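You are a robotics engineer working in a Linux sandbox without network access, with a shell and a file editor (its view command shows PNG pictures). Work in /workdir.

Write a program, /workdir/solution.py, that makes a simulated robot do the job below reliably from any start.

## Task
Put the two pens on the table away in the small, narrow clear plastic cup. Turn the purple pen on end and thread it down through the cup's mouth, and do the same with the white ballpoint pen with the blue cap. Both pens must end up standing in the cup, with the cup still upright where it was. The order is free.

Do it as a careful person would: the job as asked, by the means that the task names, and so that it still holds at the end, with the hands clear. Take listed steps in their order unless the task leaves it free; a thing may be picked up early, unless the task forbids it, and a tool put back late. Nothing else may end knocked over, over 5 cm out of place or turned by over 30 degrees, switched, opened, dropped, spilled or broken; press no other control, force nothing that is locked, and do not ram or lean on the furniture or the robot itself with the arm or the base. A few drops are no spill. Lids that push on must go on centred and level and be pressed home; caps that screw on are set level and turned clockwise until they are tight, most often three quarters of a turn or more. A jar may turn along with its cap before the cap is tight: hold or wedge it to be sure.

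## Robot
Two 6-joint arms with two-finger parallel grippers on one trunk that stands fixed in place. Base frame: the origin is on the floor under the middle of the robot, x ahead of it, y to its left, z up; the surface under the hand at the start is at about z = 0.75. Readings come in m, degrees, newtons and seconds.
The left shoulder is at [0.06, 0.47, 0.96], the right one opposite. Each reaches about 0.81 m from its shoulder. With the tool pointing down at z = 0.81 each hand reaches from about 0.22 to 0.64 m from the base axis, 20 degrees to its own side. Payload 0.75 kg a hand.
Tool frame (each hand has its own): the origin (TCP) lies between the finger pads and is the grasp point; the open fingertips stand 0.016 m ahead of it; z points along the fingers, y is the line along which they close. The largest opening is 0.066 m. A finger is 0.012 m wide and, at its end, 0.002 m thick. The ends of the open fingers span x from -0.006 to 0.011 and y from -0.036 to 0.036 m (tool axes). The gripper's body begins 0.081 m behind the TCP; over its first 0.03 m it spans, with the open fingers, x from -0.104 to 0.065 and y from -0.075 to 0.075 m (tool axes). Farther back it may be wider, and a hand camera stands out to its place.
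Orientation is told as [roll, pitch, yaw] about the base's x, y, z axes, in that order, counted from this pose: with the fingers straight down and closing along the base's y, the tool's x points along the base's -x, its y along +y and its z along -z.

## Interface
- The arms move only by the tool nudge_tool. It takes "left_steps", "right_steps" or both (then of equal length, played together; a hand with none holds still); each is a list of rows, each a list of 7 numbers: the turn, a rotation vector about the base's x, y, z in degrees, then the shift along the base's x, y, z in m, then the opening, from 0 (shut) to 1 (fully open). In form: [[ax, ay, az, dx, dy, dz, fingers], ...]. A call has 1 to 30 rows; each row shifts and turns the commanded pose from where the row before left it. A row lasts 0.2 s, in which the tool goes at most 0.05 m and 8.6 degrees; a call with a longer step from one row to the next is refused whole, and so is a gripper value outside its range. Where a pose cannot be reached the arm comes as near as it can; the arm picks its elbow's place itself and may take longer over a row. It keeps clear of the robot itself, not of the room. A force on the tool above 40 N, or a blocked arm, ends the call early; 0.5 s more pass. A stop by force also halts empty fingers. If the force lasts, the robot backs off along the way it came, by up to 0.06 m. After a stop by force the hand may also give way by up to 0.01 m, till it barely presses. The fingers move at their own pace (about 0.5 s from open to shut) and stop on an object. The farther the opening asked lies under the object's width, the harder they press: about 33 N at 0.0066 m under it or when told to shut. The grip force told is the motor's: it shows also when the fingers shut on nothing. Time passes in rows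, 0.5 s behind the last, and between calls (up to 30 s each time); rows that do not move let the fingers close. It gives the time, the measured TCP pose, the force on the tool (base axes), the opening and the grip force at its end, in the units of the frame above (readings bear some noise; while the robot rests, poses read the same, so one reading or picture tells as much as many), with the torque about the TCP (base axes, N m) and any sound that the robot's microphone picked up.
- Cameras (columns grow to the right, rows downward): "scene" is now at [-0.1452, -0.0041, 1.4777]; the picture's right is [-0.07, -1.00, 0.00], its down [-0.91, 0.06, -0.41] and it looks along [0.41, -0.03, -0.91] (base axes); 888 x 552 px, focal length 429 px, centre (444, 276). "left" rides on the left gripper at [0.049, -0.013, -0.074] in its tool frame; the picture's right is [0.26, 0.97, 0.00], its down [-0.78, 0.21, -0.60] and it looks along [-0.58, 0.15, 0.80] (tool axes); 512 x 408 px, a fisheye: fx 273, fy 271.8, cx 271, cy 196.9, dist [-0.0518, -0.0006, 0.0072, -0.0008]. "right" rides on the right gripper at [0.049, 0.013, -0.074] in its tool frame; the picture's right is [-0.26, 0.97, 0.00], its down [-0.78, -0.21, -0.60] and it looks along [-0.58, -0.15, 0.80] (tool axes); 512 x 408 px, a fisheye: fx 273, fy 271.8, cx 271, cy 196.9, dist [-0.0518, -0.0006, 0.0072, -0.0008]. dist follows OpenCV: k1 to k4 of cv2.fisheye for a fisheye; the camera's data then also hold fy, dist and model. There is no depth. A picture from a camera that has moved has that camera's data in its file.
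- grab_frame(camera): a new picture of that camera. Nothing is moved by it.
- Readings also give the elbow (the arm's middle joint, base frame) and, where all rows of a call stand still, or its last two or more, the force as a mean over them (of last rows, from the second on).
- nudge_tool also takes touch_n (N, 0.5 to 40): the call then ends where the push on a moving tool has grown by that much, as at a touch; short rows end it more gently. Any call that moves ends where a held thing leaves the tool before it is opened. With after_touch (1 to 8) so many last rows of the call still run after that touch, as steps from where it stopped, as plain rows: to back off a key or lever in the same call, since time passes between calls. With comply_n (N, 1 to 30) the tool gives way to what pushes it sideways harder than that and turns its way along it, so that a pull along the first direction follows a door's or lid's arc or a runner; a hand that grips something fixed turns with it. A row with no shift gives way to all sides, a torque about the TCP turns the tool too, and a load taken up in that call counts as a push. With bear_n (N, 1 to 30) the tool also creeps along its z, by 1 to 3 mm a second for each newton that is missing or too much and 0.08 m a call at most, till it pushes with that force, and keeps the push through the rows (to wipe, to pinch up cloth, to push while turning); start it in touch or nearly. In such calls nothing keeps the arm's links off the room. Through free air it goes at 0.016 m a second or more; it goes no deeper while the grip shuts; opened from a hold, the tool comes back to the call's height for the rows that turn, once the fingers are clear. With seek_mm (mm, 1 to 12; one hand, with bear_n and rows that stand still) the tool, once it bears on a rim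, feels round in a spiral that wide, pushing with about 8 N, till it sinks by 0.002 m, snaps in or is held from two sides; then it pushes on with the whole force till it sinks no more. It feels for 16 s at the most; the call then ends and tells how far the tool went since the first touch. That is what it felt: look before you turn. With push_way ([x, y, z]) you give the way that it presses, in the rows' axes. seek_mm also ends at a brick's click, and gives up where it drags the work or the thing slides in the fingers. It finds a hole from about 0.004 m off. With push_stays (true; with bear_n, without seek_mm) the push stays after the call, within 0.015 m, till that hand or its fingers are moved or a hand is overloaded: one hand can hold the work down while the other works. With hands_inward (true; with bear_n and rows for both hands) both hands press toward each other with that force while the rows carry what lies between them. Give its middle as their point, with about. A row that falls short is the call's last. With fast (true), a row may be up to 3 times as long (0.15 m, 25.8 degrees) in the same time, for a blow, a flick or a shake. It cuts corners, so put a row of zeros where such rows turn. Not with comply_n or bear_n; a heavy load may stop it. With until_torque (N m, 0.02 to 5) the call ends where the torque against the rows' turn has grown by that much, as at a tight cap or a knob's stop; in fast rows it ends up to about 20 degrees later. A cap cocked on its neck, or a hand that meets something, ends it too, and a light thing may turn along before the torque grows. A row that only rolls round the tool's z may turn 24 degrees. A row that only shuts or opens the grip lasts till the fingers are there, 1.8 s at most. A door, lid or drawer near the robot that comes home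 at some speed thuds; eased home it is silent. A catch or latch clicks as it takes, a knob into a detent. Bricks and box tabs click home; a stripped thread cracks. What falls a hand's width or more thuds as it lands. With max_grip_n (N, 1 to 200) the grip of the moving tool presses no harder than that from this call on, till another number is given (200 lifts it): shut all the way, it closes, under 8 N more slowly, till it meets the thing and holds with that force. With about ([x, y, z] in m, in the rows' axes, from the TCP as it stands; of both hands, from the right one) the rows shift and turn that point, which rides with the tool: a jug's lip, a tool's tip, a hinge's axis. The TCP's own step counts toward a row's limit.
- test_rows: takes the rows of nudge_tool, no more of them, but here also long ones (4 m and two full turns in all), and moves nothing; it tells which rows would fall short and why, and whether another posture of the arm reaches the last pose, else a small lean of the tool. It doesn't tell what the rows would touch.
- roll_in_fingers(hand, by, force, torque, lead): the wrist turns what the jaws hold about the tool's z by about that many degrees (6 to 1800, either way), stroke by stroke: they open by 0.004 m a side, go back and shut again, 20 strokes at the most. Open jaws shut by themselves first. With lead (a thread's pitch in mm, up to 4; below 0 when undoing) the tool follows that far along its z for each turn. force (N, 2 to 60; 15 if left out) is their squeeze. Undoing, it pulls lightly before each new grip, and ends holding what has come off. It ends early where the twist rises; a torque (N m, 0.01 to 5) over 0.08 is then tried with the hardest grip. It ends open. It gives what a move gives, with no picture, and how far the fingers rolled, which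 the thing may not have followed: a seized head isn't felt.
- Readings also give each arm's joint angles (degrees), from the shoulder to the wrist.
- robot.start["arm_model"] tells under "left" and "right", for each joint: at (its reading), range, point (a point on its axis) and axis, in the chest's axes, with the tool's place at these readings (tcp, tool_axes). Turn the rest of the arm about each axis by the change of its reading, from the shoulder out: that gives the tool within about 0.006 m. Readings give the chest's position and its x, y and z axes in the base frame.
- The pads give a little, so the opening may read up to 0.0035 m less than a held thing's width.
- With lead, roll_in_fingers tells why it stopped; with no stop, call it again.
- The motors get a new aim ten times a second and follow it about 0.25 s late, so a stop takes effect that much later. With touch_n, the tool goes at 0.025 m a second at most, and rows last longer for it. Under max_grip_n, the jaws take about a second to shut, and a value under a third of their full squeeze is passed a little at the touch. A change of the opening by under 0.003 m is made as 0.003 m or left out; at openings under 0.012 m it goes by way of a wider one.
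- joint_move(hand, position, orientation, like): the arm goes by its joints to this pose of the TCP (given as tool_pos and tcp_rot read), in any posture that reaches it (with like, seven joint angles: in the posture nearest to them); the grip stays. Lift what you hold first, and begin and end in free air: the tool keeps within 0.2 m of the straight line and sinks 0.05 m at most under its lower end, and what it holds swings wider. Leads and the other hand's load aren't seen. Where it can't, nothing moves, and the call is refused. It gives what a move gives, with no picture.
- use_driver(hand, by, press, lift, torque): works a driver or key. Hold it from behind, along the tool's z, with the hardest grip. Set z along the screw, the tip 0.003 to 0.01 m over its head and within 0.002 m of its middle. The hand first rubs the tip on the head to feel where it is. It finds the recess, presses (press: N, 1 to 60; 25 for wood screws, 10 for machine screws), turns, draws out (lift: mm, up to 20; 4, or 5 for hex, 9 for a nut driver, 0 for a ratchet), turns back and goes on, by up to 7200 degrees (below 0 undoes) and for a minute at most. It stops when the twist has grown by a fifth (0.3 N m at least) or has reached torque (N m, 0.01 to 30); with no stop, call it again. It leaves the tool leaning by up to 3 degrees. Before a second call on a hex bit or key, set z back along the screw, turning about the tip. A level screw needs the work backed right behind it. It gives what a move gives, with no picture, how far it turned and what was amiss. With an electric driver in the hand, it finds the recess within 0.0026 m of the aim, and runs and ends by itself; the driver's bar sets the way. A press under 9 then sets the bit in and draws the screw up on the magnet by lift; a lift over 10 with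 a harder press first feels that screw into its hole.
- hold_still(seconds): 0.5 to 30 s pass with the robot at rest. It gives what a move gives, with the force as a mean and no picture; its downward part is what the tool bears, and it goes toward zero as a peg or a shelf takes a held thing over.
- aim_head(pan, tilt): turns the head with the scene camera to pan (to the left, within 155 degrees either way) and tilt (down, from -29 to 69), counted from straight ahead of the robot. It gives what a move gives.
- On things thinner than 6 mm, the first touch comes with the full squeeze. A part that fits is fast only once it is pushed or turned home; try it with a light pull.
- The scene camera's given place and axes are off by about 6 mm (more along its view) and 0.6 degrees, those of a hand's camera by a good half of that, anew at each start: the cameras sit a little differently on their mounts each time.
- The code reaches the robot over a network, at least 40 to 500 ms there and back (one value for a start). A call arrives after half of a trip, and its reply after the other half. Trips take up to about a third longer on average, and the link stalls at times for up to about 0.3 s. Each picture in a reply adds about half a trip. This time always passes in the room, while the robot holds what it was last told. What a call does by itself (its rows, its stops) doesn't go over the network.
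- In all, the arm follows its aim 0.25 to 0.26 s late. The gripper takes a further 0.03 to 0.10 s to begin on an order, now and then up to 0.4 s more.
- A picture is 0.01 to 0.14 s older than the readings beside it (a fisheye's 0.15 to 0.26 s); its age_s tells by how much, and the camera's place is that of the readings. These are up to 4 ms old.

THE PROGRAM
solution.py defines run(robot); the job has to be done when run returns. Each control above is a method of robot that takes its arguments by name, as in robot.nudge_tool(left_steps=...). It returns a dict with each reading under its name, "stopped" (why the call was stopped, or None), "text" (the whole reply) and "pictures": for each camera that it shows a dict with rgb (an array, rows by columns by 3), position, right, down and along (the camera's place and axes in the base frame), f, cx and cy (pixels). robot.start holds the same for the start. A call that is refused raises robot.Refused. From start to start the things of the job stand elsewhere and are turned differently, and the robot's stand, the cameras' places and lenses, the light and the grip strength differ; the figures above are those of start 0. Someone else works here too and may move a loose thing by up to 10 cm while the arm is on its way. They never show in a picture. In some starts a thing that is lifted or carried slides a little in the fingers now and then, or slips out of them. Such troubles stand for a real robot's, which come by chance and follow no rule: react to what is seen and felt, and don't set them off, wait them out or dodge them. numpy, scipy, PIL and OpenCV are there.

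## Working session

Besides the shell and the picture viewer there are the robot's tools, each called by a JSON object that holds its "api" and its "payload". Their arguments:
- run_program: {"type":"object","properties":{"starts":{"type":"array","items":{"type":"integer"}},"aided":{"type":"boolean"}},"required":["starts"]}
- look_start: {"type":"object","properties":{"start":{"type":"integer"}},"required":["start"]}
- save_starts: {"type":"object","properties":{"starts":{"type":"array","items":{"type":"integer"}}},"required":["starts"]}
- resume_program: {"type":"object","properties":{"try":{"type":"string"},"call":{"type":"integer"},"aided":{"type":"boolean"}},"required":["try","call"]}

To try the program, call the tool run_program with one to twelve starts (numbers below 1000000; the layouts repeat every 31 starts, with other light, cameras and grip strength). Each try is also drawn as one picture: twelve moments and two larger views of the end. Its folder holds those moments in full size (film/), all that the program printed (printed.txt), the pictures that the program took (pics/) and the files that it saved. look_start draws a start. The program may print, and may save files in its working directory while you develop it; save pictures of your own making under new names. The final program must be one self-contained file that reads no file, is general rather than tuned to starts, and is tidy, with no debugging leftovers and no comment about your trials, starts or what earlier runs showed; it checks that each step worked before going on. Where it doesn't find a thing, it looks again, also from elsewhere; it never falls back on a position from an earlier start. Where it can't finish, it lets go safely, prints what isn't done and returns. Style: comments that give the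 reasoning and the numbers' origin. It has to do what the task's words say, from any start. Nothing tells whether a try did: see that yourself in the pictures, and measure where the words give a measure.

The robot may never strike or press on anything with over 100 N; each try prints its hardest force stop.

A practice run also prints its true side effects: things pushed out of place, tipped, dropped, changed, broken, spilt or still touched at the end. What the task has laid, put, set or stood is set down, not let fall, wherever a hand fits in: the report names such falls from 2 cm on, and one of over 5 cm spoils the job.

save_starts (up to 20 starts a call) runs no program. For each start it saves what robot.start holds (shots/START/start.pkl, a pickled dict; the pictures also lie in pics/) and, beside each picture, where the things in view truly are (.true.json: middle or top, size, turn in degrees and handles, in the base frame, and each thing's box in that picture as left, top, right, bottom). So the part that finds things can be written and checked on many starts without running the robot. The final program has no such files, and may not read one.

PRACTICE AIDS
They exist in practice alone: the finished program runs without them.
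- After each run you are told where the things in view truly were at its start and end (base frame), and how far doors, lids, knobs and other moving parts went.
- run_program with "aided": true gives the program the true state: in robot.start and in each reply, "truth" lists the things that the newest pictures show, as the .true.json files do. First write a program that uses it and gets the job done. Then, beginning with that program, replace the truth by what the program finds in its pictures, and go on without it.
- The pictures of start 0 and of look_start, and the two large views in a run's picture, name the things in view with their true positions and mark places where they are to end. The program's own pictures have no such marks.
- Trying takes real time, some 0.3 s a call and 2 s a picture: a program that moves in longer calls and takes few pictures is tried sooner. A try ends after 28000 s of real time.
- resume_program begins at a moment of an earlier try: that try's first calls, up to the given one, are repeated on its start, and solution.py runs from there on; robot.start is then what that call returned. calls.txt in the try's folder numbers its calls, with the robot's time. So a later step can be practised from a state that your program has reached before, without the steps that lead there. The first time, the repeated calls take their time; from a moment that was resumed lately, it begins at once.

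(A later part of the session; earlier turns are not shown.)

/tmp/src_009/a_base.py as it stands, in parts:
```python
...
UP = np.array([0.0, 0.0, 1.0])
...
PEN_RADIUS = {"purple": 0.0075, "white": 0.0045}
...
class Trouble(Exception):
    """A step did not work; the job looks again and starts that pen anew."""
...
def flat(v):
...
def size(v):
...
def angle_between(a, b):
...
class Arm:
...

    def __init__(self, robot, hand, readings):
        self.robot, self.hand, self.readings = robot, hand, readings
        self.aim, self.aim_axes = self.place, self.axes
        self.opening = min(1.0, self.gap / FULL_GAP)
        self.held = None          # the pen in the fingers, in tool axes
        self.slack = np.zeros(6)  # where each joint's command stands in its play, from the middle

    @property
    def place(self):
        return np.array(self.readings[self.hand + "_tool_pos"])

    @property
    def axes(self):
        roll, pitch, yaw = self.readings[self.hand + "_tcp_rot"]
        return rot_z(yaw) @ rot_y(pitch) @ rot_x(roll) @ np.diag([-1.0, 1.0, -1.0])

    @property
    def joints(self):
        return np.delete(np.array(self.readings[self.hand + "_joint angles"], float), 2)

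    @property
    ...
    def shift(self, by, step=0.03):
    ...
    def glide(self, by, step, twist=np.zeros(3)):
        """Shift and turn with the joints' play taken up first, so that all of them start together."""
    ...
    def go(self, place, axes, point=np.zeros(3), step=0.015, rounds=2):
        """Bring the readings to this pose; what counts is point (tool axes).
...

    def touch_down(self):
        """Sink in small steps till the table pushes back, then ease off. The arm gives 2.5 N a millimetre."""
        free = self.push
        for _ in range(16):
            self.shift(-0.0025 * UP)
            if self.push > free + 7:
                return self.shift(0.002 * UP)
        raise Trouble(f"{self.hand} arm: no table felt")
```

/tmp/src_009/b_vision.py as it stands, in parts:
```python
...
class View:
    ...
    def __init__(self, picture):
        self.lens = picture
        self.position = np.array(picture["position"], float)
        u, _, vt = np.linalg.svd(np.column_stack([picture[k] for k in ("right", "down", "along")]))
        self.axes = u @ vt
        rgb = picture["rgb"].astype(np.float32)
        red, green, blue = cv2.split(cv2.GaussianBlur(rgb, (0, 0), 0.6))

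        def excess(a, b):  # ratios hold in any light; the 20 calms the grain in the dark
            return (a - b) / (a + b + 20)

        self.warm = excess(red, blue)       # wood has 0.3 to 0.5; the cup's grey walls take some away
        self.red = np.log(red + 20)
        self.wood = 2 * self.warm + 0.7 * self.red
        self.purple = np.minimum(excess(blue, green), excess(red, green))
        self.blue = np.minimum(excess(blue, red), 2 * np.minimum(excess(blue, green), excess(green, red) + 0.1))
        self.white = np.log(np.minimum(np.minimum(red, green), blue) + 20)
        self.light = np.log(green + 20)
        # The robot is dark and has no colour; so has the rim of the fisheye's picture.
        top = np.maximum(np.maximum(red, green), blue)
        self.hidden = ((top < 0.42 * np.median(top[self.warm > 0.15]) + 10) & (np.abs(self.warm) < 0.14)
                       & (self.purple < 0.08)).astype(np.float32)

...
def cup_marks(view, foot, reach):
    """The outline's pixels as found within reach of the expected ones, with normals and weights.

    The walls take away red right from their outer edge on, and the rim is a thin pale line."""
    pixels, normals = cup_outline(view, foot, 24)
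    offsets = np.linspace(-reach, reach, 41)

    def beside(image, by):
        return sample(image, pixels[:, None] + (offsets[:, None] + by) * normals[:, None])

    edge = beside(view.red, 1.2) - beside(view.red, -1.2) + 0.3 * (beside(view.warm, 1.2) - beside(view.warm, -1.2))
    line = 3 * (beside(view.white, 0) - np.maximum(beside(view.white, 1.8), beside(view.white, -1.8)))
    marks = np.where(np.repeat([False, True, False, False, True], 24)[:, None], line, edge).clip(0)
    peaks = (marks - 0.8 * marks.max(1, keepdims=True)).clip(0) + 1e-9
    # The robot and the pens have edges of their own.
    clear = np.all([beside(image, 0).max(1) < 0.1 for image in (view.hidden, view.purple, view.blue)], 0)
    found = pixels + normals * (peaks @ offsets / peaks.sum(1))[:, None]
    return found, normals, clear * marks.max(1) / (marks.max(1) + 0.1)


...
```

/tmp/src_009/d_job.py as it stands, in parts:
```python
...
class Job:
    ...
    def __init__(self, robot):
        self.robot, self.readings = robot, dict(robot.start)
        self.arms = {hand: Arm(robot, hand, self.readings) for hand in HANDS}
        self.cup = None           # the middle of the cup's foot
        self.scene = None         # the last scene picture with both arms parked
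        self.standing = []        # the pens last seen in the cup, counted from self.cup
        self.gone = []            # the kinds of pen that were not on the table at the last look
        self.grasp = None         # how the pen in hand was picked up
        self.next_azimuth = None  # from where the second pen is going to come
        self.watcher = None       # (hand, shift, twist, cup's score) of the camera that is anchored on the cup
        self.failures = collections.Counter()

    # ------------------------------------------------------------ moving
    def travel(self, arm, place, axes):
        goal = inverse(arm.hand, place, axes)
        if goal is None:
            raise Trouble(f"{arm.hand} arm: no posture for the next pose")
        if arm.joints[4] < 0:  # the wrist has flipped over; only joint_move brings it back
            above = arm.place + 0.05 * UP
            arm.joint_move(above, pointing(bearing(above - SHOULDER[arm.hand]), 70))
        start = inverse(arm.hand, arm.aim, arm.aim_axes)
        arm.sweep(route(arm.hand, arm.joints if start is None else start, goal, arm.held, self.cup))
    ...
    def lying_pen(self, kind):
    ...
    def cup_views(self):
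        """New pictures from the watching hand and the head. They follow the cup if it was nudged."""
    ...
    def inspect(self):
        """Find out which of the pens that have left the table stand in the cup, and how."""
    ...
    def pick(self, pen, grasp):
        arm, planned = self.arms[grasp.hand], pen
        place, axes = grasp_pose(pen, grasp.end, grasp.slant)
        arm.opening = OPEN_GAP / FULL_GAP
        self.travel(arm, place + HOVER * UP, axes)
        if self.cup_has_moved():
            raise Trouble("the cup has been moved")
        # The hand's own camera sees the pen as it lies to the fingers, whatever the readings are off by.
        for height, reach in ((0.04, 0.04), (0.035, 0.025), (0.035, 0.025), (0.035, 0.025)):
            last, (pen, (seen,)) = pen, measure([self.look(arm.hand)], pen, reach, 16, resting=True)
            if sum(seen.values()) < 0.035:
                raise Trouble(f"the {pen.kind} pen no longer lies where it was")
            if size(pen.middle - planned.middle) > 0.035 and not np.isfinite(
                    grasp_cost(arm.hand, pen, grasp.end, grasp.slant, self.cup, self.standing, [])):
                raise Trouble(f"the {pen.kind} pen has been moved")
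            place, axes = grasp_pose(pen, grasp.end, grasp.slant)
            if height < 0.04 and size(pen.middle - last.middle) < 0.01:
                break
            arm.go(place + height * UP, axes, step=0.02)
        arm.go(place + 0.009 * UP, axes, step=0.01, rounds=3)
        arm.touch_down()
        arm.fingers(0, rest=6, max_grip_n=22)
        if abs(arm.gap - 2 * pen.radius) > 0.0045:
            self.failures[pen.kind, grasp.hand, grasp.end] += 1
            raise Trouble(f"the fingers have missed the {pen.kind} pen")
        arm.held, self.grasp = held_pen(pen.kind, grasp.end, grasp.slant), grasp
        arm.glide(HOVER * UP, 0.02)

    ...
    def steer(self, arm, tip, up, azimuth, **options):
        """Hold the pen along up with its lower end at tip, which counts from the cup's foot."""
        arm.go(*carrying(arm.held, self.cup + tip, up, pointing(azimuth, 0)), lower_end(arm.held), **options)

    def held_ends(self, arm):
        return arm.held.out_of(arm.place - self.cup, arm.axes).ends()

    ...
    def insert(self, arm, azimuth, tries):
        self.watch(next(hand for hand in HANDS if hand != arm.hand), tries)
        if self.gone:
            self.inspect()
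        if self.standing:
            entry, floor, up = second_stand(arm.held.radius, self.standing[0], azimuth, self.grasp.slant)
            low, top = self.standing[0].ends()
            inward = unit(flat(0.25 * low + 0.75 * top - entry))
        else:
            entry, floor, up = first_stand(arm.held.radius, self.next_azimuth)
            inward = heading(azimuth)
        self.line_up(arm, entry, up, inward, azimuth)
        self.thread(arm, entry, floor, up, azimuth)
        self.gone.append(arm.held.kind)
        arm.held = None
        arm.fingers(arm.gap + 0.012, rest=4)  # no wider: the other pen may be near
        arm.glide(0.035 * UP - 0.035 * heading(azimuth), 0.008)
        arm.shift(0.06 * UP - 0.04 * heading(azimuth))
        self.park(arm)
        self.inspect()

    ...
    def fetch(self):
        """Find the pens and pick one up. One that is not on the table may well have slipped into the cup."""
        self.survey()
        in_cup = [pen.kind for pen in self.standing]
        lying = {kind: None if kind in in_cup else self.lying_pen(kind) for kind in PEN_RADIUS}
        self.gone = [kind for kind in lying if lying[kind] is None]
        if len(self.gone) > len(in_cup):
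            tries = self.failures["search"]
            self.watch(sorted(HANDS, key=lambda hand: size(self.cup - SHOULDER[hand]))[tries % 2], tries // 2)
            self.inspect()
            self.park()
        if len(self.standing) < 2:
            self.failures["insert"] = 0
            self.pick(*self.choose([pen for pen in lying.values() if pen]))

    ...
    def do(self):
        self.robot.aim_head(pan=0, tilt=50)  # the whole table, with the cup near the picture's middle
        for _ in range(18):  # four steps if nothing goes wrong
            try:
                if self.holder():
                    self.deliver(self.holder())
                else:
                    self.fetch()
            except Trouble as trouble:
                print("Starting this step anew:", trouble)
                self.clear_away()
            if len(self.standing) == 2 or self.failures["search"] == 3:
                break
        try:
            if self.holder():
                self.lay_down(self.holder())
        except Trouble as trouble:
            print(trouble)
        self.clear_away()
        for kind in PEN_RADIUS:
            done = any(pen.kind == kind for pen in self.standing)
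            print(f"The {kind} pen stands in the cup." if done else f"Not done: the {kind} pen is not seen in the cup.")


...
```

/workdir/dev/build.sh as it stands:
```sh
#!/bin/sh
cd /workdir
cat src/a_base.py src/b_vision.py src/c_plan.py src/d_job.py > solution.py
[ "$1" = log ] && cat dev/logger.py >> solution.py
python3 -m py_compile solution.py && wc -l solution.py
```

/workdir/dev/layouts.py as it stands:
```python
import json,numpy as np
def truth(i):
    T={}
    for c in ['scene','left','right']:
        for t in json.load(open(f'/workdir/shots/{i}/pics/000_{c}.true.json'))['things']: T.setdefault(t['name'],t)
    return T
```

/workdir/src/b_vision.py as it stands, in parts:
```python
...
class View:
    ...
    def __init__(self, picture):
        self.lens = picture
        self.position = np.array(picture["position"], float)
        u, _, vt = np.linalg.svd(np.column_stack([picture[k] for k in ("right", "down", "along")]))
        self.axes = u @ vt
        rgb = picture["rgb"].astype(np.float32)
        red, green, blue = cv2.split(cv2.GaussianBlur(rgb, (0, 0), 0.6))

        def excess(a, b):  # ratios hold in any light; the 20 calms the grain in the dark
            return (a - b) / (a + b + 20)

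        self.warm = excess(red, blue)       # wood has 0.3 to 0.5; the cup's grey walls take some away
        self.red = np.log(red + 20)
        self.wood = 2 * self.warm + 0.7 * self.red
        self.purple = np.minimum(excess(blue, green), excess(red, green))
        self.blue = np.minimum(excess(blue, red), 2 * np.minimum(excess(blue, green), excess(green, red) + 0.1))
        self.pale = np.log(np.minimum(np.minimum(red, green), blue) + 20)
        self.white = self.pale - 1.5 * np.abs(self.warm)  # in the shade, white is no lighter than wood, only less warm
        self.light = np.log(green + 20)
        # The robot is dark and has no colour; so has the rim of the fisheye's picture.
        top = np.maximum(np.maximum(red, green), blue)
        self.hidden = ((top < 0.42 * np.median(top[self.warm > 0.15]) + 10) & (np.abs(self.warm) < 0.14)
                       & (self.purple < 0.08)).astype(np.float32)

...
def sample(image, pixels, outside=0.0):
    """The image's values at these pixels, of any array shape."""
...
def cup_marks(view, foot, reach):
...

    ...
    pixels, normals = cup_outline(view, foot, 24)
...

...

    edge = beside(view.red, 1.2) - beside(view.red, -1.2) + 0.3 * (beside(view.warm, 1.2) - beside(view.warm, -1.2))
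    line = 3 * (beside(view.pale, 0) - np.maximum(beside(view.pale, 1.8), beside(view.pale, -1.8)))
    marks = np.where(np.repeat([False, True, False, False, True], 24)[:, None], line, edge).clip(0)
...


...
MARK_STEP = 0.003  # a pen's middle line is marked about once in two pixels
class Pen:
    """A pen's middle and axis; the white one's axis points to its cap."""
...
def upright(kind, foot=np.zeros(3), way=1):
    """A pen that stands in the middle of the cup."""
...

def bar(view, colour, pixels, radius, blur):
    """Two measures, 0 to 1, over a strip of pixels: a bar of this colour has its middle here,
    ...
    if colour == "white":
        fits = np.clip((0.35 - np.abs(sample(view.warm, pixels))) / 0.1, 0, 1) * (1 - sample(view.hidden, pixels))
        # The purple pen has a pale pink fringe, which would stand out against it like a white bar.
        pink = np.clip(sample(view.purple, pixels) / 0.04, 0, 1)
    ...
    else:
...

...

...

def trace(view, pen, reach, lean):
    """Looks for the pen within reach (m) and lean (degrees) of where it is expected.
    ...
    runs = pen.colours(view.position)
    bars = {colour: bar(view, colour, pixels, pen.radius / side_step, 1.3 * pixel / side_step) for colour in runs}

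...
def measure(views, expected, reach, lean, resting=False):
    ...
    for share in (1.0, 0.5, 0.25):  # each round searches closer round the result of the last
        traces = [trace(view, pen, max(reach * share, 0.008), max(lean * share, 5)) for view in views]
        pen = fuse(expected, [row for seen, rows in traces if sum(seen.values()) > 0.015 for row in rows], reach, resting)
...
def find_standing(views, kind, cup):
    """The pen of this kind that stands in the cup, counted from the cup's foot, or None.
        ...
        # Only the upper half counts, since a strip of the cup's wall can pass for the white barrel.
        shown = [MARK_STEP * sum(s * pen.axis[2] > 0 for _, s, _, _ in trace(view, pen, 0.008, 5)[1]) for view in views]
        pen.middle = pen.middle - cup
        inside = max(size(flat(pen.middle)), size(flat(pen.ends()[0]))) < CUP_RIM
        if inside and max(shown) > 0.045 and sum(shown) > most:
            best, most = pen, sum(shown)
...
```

```bash
cd /workdir && cp src/b_vision.py /tmp/b_new.py && for cfg in "0 0.3" "0.7 0.3" "1 0.3" "0.7 0.33" "1.5 0.3"; do set -- $cfg; sed "s/self.pale - 1.5 \*/self.pale - $1 */; s/(0.35 - np.abs/($2 - np.abs/" /tmp/b_new.py > src/b_vision.py; echo "KW $1 KF $2"; python3 dev/st.py > /tmp/st.txt; echo $(grep -o "w IN  [0-9.]*" /tmp/st.txt | cut -c7-); grep -E "FALSE|MISS" /tmp/st.txt | cut -c1-120; python3 dev/ev.py white | grep -E "ALL|start48"; done; cp /tmp/b_new.py src/b_vision.py
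```

```text
KW 0 KF 0.3
1.4 1.2 1.3 0.9 3.5 2.8 2.8 2.8 2.3 1.1 1.7 1.2 2.9 3.7 2.2 2.4 1.6 0.9 2.8 0.8 0.7 1.5 1.8 0.2 0.4 1.5 1.3 2.8 1.3 2.6 1.7
009_start48 13 unseen 0 err [2.3 2.7] jit [ 4.9 11.9] white [46.1 17.7]
ALL err 3.39 7.69 jit 2.25 5.12
KW 0.7 KF 0.3
1.1 1.0 1.1 0.6 3.5 2.8 2.8 2.8 5.8 4.9 1.8 1.3 2.6 3.6 2.1 0.7 1.6 0.9 6.0 0.8 0.8 2.5 1.4 0.2 0.4 1.3 1.3 2.7 1.3 2.7 1.1
008_start1 58 | p IN  0.4 [[72, 75]] | w out FALSE [[0, 0], [0, 51]]
008_start1 82 | p IN  2.4 [[72, 72]] | w out FALSE [[0, 0], [0, 48]]
009_start48 13 unseen 0 err [2.2 2.5] jit [3.8 5.8] white [62.7 38.5]
ALL err 3.33 7.67 jit 1.99 5.07
KW 1 KF 0.3
1.1 1.0 1.1 0.5 3.4 2.8 2.8 2.8 7.1 5.0 1.4 1.3 2.6 3.5 2.1 0.7 1.6 0.9 6.0 0.8 0.8 2.4 1.5 0.2 0.4 1.3 1.3 2.6 1.3 2.7 0.7
008_start1 58 | p IN  0.4 [[72, 75]] | w out FALSE [[0, 0], [0, 54]]
008_start1 82 | p IN  2.4 [[72, 72]] | w out FALSE [[0, 0], [0, 48]]
009_start48 13 unseen 0 err [2.1 2.5] jit [2.9 5.3] white [66.3 50.2]
ALL err 3.31 7.66 jit 1.81 3.57
KW 0.7 KF 0.33
1.1 1.0 1.1 0.6 3.5 2.8 2.8 2.8 5.9 4.9 8.3 1.3 2.6 3.6 2.1 0.7 1.6 0.9 6.0 0.9 0.8 2.4 1.4 0.2 0.4 1.3 1.4 2.8 1.3 2.7 1.1
008_start1 58 | p IN  0.4 [[72, 75]] | w out FALSE [[0, 0], [0, 51]]
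009_start48 13 unseen 0 err [2.2 2.9] jit [4.9 7.4] white [65.5 55.6]
ALL err 3.34 7.68 jit 2.20 6.32
KW 1.5 KF 0.3
0.9 0.9 1.0 0.4 3.5 2.9 2.8 2.8 4.5 5.1 1.4 1.3 2.7 3.5 2.0 0.2 1.7 1.0 6.0 0.9 0.8 2.4 1.5 0.2 0.4 1.2 1.2 2.7 1.3 2.8 0.4
008_start1 58 | p IN  0.4 [[72, 75]] | w out FALSE [[0, 0], [0, 54]]
008_start1 82 | p IN  2.4 [[72, 72]] | w out FALSE [[0, 0], [0, 57]]
009_start48 13 unseen 0 err [2.  2.6] jit [2.5 4.2] white [72.8 57.3]
ALL err 3.27 7.66 jit 1.67 3.02
```

```bash
cd /workdir && python3 - <<'E'
p='src/b_vision.py';s=open(p).read()
a=s.index("        self.pale = ");b=s.index("        self.light = ")
s=s[:a]+"        self.white = np.log(np.minimum(np.minimum(red, green), blue) + 20)\n"+s[b:]
s=s.replace("view.pale","view.white")
s=s.replace("def bar(view, colour, pixels, radius, blur):","def bar(view, colour, pixels, radius, blur, resting):")
s=s.replace("""        fits = np.clip((0.35 - np.abs(sample(view.warm, pixels))) / 0.1, 0, 1) * (1 - sample(view.hidden, pixels))
""","""        warm = np.abs(sample(view.warm, pixels))
        fits = np.clip((0.3 - warm) / 0.1, 0, 1) * (1 - sample(view.hidden, pixels))
        # In the hand's shade the barrel is no lighter than wood, only less warm. But so is the cup's wall.
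        values = values if resting else values - 1.5 * warm
""")
s=s.replace("def trace(view, pen, reach, lean):","def trace(view, pen, reach, lean, resting):")
s=s.replace("1.3 * pixel / side_step) for colour in runs}","1.3 * pixel / side_step, resting) for colour in runs}")
s=s.replace("max(lean * share, 5)) for view in views]","max(lean * share, 5), resting) for view in views]")
s=s.replace("""        shown = [MARK_STEP * sum(s * pen.axis[2] > 0 for _, s, _, _ in trace(view, pen, 0.008, 5)[1]) for view in views]
""","""        shown = [MARK_STEP * sum(row[1] * way > 0 for row in trace(view, pen, 0.008, 5, True)[1]) for view in views]
""")
s=s.replace("if inside and max(shown) > 0.045 and sum(shown) > most:","if inside and max(shown) > 0.042 and sum(shown) > most:")
open(p,'w').write(s)
E
python3 dev/st.py > /tmp/st.txt; echo $(grep -o "w IN  [0-9.]*" /tmp/st.txt | cut -c7-); grep -E "FALSE|MISS" /tmp/st.txt | cut -c1-120; grep -o "w out.*" /tmp/st.txt | sort | uniq -c;  grep -o "w IN.*" /tmp/st.txt | cut -c11- | tr -d '\n '; echo; python3 dev/ev.py white | grep -E "ALL|start48"; python3 dev/ev.py purple | tail -1
```

```text
1.4 1.2 1.3 0.9 3.5 2.8 2.8 2.8 2.3 1.1 1.7 1.2 2.9 3.7 2.2 2.4 1.6 0.9 2.8 0.8 0.7 1.5 1.8 0.2 0.4 1.5 1.3 2.8 1.3 2.6 1.7
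     11 w out none [[0, 0], [0, 0]]
      2 w out none [[0, 0], [0, 24]]
      2 w out none [[0, 12], [0, 0]]
[[0,12],[0,75]][[15,12],[72,75]][[0,12],[66,69]][[0,9],[72,75]][[12,12],[75,75]][[15,12],[72,75]][[15,12],[72,75]][[15,12],[72,75]][[0,66],[0,0]][[0,69],[0,69]][[51,66],[45,72]][[66,66],[27,75]][[66,69],[0,0]][[15,12],[60,75]][[15,12],[72,75]][[0,0],[72,18]][[15,15],[57,75]][[15,15],[72,75]][[0,3],[72,24]][[15,12],[72,72]][[15,15],[63,75]][[0,0],[72,75]][[0,12],[0,75]][[69,60],[21,72]][[66,57],[24,66]][[66,60],[0,0]][[66,66],[0,0]][[0,12],[0,75]][[66,69],[57,75]][[69,69],[21,66]][[66,66],[0,0]]
009_start48 13 unseen 0 err [2.  2.6] jit [2.5 4.2] white [72.8 57.3]
ALL err 3.27 7.66 jit 1.67 3.02
ALL err 1.91 3.35 jit 1.37 2.58
```

```bash
cd /workdir && python3 - <<'E'
p='src/a_base.py';s=open(p).read()
a=s.index("    def touch_down(self):")
s=s[:a]+'''    def touch_down(self):
        """Sink in small steps till the table pushes back, then ease off.

        The joints' friction reads as a push too, of up to 8 N, so the table's push is counted from the
        last step on which the tool still sank. Each step beyond the touch adds about 3 N."""
        free = 8.0
        for _ in range(18):
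            height = self.place[2]
            self.glide(-0.0025 * UP, 0.01)
            if self.place[2] < height - 0.0012:
                free = self.push
            elif self.push > free + 6:
                return self.shift(0.0035 * UP)
        raise Trouble(f"{self.hand} arm: no table felt")
'''
open(p,'w').write(s)

p='src/d_job.py';s=open(p).read()
s=s.replace("""        self.standing = []        # the pens last seen in the cup, counted from self.cup
        self.gone = []            # the kinds of pen that were not on the table at the last look
""","""        self.put_in = {}          # by kind, the pens that have left the table, as last known; counted from self.cup
        self.seen_in = []         # the kinds of pen that were seen standing in the cup at the last look
""")
s=s.replace("""    # ------------------------------------------------------------ moving
""","""    @property
    def standing(self):
        return list(self.put_in.values())

    # ------------------------------------------------------------ moving
""")
s=s.replace("""        self.standing = []
        views = self.cup_views()
        self.standing = [pen for pen in (find_standing(views, kind, self.cup) for kind in self.gone) if pen]
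""","""        self.seen_in = []
        views = self.cup_views()
        for kind in self.put_in:
            pen = find_standing(views, kind, self.cup)
            if pen:
                self.put_in[kind] = pen
                self.seen_in.append(kind)
""")
s=s.replace("        if self.gone:\n            self.inspect()\n        if self.standing:\n","        if self.standing:\n            self.inspect()\n")
s=s.replace("""        self.gone.append(arm.held.kind)
""","""        self.put_in[arm.held.kind] = Pen(arm.held.kind, flat(floor) + upright(arm.held.kind).middle, UP)
""")
s=s.replace("""        in_cup = [pen.kind for pen in self.standing]
        lying = {kind: None if kind in in_cup else self.lying_pen(kind) for kind in PEN_RADIUS}
        self.gone = [kind for kind in lying if lying[kind] is None]
        if len(self.gone) > len(in_cup):
""","""        lying = {kind: None if kind in self.seen_in else self.lying_pen(kind) for kind in PEN_RADIUS}
        self.put_in = {kind: self.put_in.get(kind, upright(kind)) for kind in lying if lying[kind] is None}
        if len(self.put_in) > len(self.seen_in):
""")
s=s.replace("        if len(self.standing) < 2:\n","        if len(self.seen_in) < 2:\n")
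s=s.replace("if len(self.standing) == 2 or","if len(self.seen_in) == 2 or")
s=s.replace("""            done = any(pen.kind == kind for pen in self.standing)
""","""            done = kind in self.seen_in
""")
s=s.replace("arm.go(place + 0.009 * UP, axes, step=0.01, rounds=3)","arm.go(place + 0.012 * UP, axes, step=0.01)")
s=s.replace('''        """Hold the pen along up with its lower end at tip, which counts from the cup's foot."""
''','''        """Hold the pen along up with its lower end at tip, which counts from the cup's foot."""
        low, top = self.held_ends(arm)
        if angle_between(top - low, up) < 1.5:  # within the cameras' error; chasing that would swing the lower end
            up = top - low
''')
open(p,'w').write(s)
E
grep -n "gone" src/*.py dev/mock.py dev/logger.py; dev/build.sh; cat dev/mock.py | head -90
```

```text
src/a_base.py:101:# Friction holds a joint that is to turn back till its command has gone this far, by commands against readings.
1224 solution.py
import inspect,glob,sys,time,pickle
sys.path.insert(0,'/workdir/dev')
for f in sorted(glob.glob('/workdir/src/[abcd]_*.py')): exec(compile(open(f).read(),f,'exec'))
from layouts import truth
np.set_printoptions(precision=1,suppress=True,linewidth=200)
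NAME={'purple':'gel pen','white':'ballpoint pen'}
class R:
    class Refused(Exception): pass
    def __init__(s,i,move=None):
        s.start=pickle.load(open(f'/workdir/shots/{i}/start.pkl','rb'));T=truth(i)
        s.cup=np.array(T['water measure']['centre']);s.cup[2]=.75
        s.pens={k:Pen(k,np.array(T[n]['centre']),heading(T[n]['yaw']+90)) for k,n in NAME.items()}
        if move: move(s)
        s.pose={h:(Arm(None,h,s.start).place,Arm(None,h,s.start).axes) for h in HANDS};s.cmd=dict(s.pose);s.gap={h:.066 for h in HANDS};s.held={}
        s.clutter=[(np.array(t['centre']),np.array(t['size'])/2,rot_z(t['yaw']),n) for n,t in T.items() if n not in ('water measure',*NAME.values()) and 'centre' in t and 'size' in t and t['size'][2]>.012];s.near=(9,'');s.rows=0;s.calls=0;s.pics=0;s.minpitch=180;s.maxstep=0;s.bad=0;s.low=9;s.q={h:inverse(h,*s.pose[h]) for h in HANDS};s.between=9;s.maxz=0;s.minx=9
    def aim_head(s,**k): return {}
    def grab_frame(s,camera): s.pics+=1;return {'pictures':s.start['pictures']}
    def nudge_tool(s,**k):
        h='left' if 'left_steps' in k else 'right';s.calls+=1
        for r in k[h+'_steps']:
            assert size(r[:3])<=8.6 and size(r[3:6])<=.05
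            p,M=s.cmd[h];p=p+r[3:6];M=turn(r[:3])@M;s.cmd[h]=p,M;s.rows+=1
            q=inverse(h,p,M)
            if q is not None:
                W=np.array([.3,2.2,.8,.3,.5,.35]);q=np.clip(s.q[h],q-W/2+[0,1,0,0,0,0],q+W/2+[0,1,0,0,0,0]);p,M=forward(h,q)
            s.pose[h]=p,M
            if q is None: s.bad+=1
            else:
                s.minpitch=min(s.minpitch,q[4]);s.maxstep=max(s.maxstep,abs(q-s.q[h]).max());s.q[h]=q
            g=r[6]*.066
            if g==0 and h not in s.held:
                for kk,pen in s.pens.items():
                    if segment_distance(p,*pen.ends())<.02:
                        L=pen.into(p,M);a=rot_y(-8)@L.axis if False else L.axis;s.held[h]=L
            if h in s.held:
                if g>2*s.held[h].radius: del s.held[h]
                else:
                    g=2*s.held[h].radius;s.pens[s.held[h].kind]=s.held[h].out_of(p,M);s.maxz=max(s.maxz,p[2]);s.minx=min(s.minx,p[0])
            s.gap[h]=g
            (a,ra),(b,rb)=[balls(*s.pose[x],s.held.get(x)) for x in HANDS]
            pts,rr=balls(p,M,s.held.get(h))
            for c,hs,Rm,n in s.clutter:
                dd=np.linalg.norm((abs((pts-c)@Rm)-hs).clip(0),axis=1)-rr
                if 'bowl' in n: dd=np.hypot((np.linalg.norm(flat(pts-c),axis=1)-.12).clip(0),(pts[:,2]-.825).clip(0))-rr
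                if dd.min()<s.near[0]: s.near=(dd.min(),f"{n} {h} ball {dd.argmin()} z {pts[dd.argmin(),2]-rr[dd.argmin()]:.3f} off {size(flat(pts[dd.argmin()]-c)):.3f} "+'/'.join(x.function for x in inspect.stack(0)[2:5]))
            s.between=min(s.between,(np.linalg.norm(a[:,None]-b,axis=-1)-ra[:,None]-rb).min())
        o={'stopped':None,'text':''}
        for h in HANDS:
            p,M=s.pose[h]
            o.update({h+'_tool_pos':p,h+'_tcp_rot':Rotation.from_matrix(M@np.diag([-1.,1,-1])).as_euler('xyz',degrees=True),h+'_finger_gap':s.gap[h],h+'_force':[0,0,max(0,.766-p[2])*2500],h+'_joint angles':np.insert(s.q[h],2,0)})
        return o
def find_cup(v,m,sp): return r.cup.copy(),.8
def fit_cup(v,f): return r.cup.copy()
def cup_score(*a): return .8
def anchor(v,f): return v,.8
def find_lying(v,k,c): p=r.pens[k];return Pen(k,p.middle,p.axis) if p.middle[2]<.77 else None
def measure(vs,e,reach,lean,resting=False):
    p=r.pens[e.kind];return Pen(e.kind,p.middle,p.axis),[{'purple':.1 if size(p.middle-e.middle)<.05 else 0}]*len(vs)
View.bare=np.ones((552,888),np.float32)
if __name__=='__main__':
  for i in map(int,sys.argv[1:]) if sys.argv[1:] else range(31):
    r=R(i);t=time.time();msgs=[];_print=__builtins__.print
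    print=lambda *a:msgs.append(' '.join(map(str,a)))
    run(r);print=_print
    print(i,'rows',r.rows,'calls',r.calls,'pics',r.pics,'pitch %.0f step %.0f bad %d between %.3f maxz %.2f minx %.2f'%(r.minpitch,r.maxstep,r.bad,r.between,r.maxz,r.minx),'%.3f %s'%r.near,[m for m in msgs if 'stands' not in m][:3],'%.0fs'%(time.time()-t))
```

```bash
cd /workdir && python3 - <<'E'
p='dev/mock.py';s=open(p).read()
s=s.replace("View.bare=np","def find_standing(v,k,c):\n    p=r.pens[k];return Pen(k,p.middle-c,p.axis) if size(flat(p.middle-c))<.02 and p.middle[2]<.85 else None\nView.bare=np")
open(p,'w').write(s)
E
(python3 dev/mock.py $(seq 0 15) > /tmp/m1.txt 2>&1 & python3 dev/mock.py $(seq 16 30) > /tmp/m2.txt 2>&1; wait); cat /tmp/m1.txt /tmp/m2.txt | sed -e 's/ maxz.*minx [0-9.]*//; s/ z 0.*\[/ [/' | cut -c1-150; dev/build.sh log
```

```text
0 rows 2659 calls 470 pics 72 pitch 25 step 5 bad 0 between 0.127 0.025 PAID stamp left ball 3 ['Starting this step anew: left arm: no table felt', 'S
1 rows 2533 calls 452 pics 72 pitch 37 step 4 bad 0 between 0.098 0.163 PAID stamp left ball 4 ['Starting this step anew: right arm: no table felt', '
2 rows 2225 calls 452 pics 72 pitch 76 step 6 bad 0 between 0.132 0.183 PAID stamp left ball 0 z 1.011 off 0.046 sweep/travel/park ['Starting this ste
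3 rows 2101 calls 452 pics 72 pitch 62 step 5 bad 0 between 0.092 0.187 PAID stamp left ball 0 z 1.008 off 0.083 sweep/travel/park ['Starting this ste
4 rows 2442 calls 452 pics 72 pitch 44 step 4 bad 0 between 0.122 0.162 fruit bowl right ball 0 ['Starting this step anew: right arm: no table felt', 
5 rows 2624 calls 452 pics 72 pitch 23 step 5 bad 0 between 0.107 0.015 PAID stamp left ball 3 ['Starting this step anew: left arm: no table felt', 'S
6 rows 2643 calls 470 pics 72 pitch 43 step 5 bad 0 between 0.074 0.183 apple right ball 0 ['Starting this step anew: right arm: no table felt', 'Star
7 rows 2279 calls 452 pics 72 pitch 41 step 9 bad 0 between 0.168 0.076 ink pad left ball 10 ['Starting this step anew: left arm: no table felt', 'Sta
8 rows 2713 calls 488 pics 72 pitch 44 step 5 bad 0 between 0.100 0.128 fruit bowl right ball 0 ['Starting this step anew: right arm: no table felt', 
9 rows 2348 calls 452 pics 72 pitch 62 step 5 bad 0 between 0.469 0.183 PAID stamp left ball 4 ['Starting this step anew: right arm: no table felt', '
10 rows 2533 calls 452 pics 72 pitch 55 step 5 bad 0 between 0.110 0.175 PAID stamp left ball 0 z 1.003 off 0.035 sweep/travel/park ['Starting this st
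11 rows 1990 calls 452 pics 72 pitch 54 step 5 bad 0 between 0.218 -0.019 fruit bowl right ball 10 ['Starting this step anew: right arm: no table felt
12 rows 2155 calls 452 pics 72 pitch 71 step 6 bad 0 between 0.118 0.010 ink pad left ball 6 ['Starting this step anew: left arm: no table felt', 'Sta
13 rows 2513 calls 452 pics 72 pitch 44 step 5 bad 0 between 0.158 0.077 ink pad left ball 2 ['Starting this step anew: left arm: no table felt', 'Sta
14 rows 2151 calls 452 pics 72 pitch 59 step 5 bad 0 between 0.207 0.008 ink pad left ball 6 ['Starting this step anew: left arm: no table felt', 'Sta
15 rows 2099 calls 452 pics 72 pitch 52 step 7 bad 0 between 0.148 0.178 PAID stamp left ball 0 z 1.005 off 0.052 sweep/travel/park ['Starting this st
16 rows 2083 calls 452 pics 72 pitch 52 step 5 bad 0 between 0.106 0.129 PAID stamp left ball 4 ['Starting this step anew: left arm: no table felt', '
17 rows 2009 calls 452 pics 72 pitch 50 step 6 bad 0 between 0.159 -0.029 fruit bowl right ball 10 ['Starting this step anew: right arm: no table felt
18 rows 2354 calls 452 pics 72 pitch 41 step 9 bad 0 between 0.076 0.030 PAID stamp left ball 10 ['Starting this step anew: left arm: no table felt', 
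19 rows 2316 calls 452 pics 72 pitch 50 step 4 bad 0 between 0.111 0.122 PAID stamp left ball 0 ['Starting this step anew: left arm: no table felt', '
20 rows 2606 calls 452 pics 72 pitch 46 step 5 bad 0 between 0.057 0.055 fruit bowl right ball 7 ['Starting this step anew: right arm: no table felt',
21 rows 2187 calls 452 pics 72 pitch 65 step 5 bad 0 between 0.185 0.117 fruit bowl right ball 3 ['Starting this step anew: right arm: no table felt',
22 rows 2065 calls 452 pics 72 pitch 49 step 8 bad 0 between 0.131 0.171 PAID stamp left ball 4 ['Starting this step anew: right arm: no table felt', 
23 rows 2642 calls 470 pics 72 pitch 38 step 6 bad 0 between 0.077 0.189 PAID stamp left ball 0 z 1.015 off 0.061 sweep/travel/park ['Starting this st
24 rows 2498 calls 452 pics 72 pitch 59 step 5 bad 0 between 0.094 0.107 fruit bowl right ball 4 ['Starting this step anew: right arm: no table felt',
25 rows 2369 calls 452 pics 72 pitch 63 step 5 bad 0 between 0.164 0.165 PAID stamp left ball 0 ['Starting this step anew: right arm: no table felt', 
26 rows 2352 calls 455 pics 72 pitch 16 step 9 bad 0 between 0.099 -0.008 PAID stamp left ball 3 ['Starting this step anew: left arm: no table felt', 
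27 rows 2063 calls 452 pics 72 pitch 53 step 5 bad 0 between 0.130 0.179 PAID stamp left ball 0 z 1.007 off 0.046 sweep/travel/park ['Starting this st
28 rows 2170 calls 452 pics 72 pitch 61 step 5 bad 0 between 0.184 0.106 ink pad left ball 7 ['Starting this step anew: left arm: no table felt', 'Sta
29 rows 2066 calls 452 pics 72 pitch 63 step 5 bad 0 between 0.079 0.058 apple right ball 10 ['Starting this step anew: right arm: no table felt', 'St
30 rows 1973 calls 452 pics 72 pitch 35 step 9 bad 0 between 0.159 0.027 fruit bowl right ball 7 ['Starting this step anew: right arm: no table felt',
1274 solution.py
```

```bash
cd /workdir && python3 - <<'E'
p='src/a_base.py';s=open(p).read()
a=s.index("    def touch_down(self):")
s=s[:a]+'''    def touch_down(self):
        """Sink in small steps till the table pushes back, then ease off.

        On the way down the joints' friction reads as a push of 4 to 8 N, so the table's push is counted
        from the last step on which the tool still sank. Each step beyond the touch adds about 3 N."""
        free = 8.0
        for _ in range(18):
            height = self.place[2]
            self.glide(-0.0025 * UP, 0.01)
            if self.place[2] < height - 0.0012:
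                free = np.clip(self.push, 4, 14)
            if self.push > free + 6:
                return self.shift(0.0035 * UP)
        raise Trouble(f"{self.hand} arm: no table felt")
'''
open(p,'w').write(s)
p='dev/mock.py';s=open(p).read()
s=s.replace("o.update({h+'_tool_pos':p,","o.update({h+'_tool_pos':np.maximum(p,[-9,-9,.766]),").replace("*2500]","*1300+4]")
open(p,'w').write(s)
E
(python3 dev/mock.py $(seq 0 15) > /tmp/m1.txt 2>&1 & python3 dev/mock.py $(seq 16 30) > /tmp/m2.txt 2>&1; wait); cat /tmp/m1.txt /tmp/m2.txt | sed -e 's/ maxz.*minx [0-9.]*//; s/ z 0.*\[/ [/;s/rows.*pics//' | cut -c1-100; dev/build.sh log
```

```text
0  38 pitch 29 step 9 bad 0 between 0.115 0.034 PAID stamp left ball 3 [] 3s
1  38 pitch 37 step 7 bad 0 between 0.098 0.039 ink pad left ball 1 [] 3s
2  38 pitch 37 step 7 bad 0 between 0.115 0.030 PAID stamp left ball 12 [] 3s
3  38 pitch 36 step 7 bad 0 between 0.092 0.091 PAID stamp left ball 7 [] 3s
4  38 pitch 38 step 9 bad 0 between 0.102 0.011 ink pad left ball 13 [] 3s
5  38 pitch 27 step 9 bad 0 between 0.095 0.026 PAID stamp left ball 3 [] 3s
6  38 pitch 28 step 6 bad 0 between 0.074 0.078 PAID stamp left ball 3 [] 3s
7  38 pitch 26 step 9 bad 0 between 0.095 -0.003 PAID stamp left ball 10 [] 3s
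8  38 pitch 38 step 6 bad 0 between 0.100 0.073 fruit bowl right ball 19 [] 3s
9  38 pitch 27 step 7 bad 0 between 0.093 0.065 PAID stamp left ball 7 [] 3s
10  38 pitch 34 step 6 bad 0 between 0.101 0.049 PAID stamp left ball 3 [] 3s
11  38 pitch 35 step 7 bad 0 between 0.098 0.002 fruit bowl right ball 10 [] 3s
12  38 pitch 35 step 7 bad 0 between 0.101 0.022 ink pad left ball 5 [] 3s
13  38 pitch 36 step 9 bad 0 between 0.100 0.042 fruit bowl right ball 9 [] 3s
14  38 pitch 37 step 7 bad 0 between 0.105 0.020 ink pad left ball 5 [] 3s
15  38 pitch 27 step 8 bad 0 between 0.094 0.096 PAID stamp left ball 3 [] 3s
16  38 pitch 26 step 8 bad 0 between 0.094 0.023 fruit bowl right ball 9 [] 3s
17  38 pitch 35 step 7 bad 0 between 0.100 -0.000 fruit bowl right ball 10 [] 3s
18  38 pitch 37 step 9 bad 0 between 0.076 0.037 PAID stamp left ball 10 [] 3s
19  38 pitch 25 step 7 bad 0 between 0.107 0.077 ink pad left ball 19 [] 3s
20  38 pitch 34 step 8 bad 0 between 0.057 0.007 ink pad left ball 5 [] 3s
21  38 pitch 25 step 9 bad 0 between 0.091 0.112 PAID stamp left ball 0 [] 3s
22  38 pitch 27 step 9 bad 0 between 0.087 0.077 PAID stamp right ball 19 [] 3s
23  38 pitch 35 step 8 bad 0 between 0.077 0.045 ink pad left ball 10 [] 3s
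24  38 pitch 30 step 6 bad 0 between 0.094 0.058 fruit bowl right ball 19 [] 2s
25  38 pitch 17 step 7 bad 0 between 0.096 0.067 PAID stamp left ball 3 [] 3s
26  38 pitch 21 step 9 bad 0 between 0.099 0.008 PAID stamp left ball 3 [] 3s
27  38 pitch 27 step 6 bad 0 between 0.092 0.038 PAID stamp left ball 3 [] 3s
28  38 pitch 26 step 8 bad 0 between 0.097 0.026 fruit bowl right ball 10 [] 3s
29  38 pitch 26 step 7 bad 0 between 0.079 0.061 ink pad left ball 19 [] 3s
30  38 pitch 26 step 9 bad 0 between 0.112 0.034 fruit bowl right ball 7 [] 3s
1274 solution.py
```

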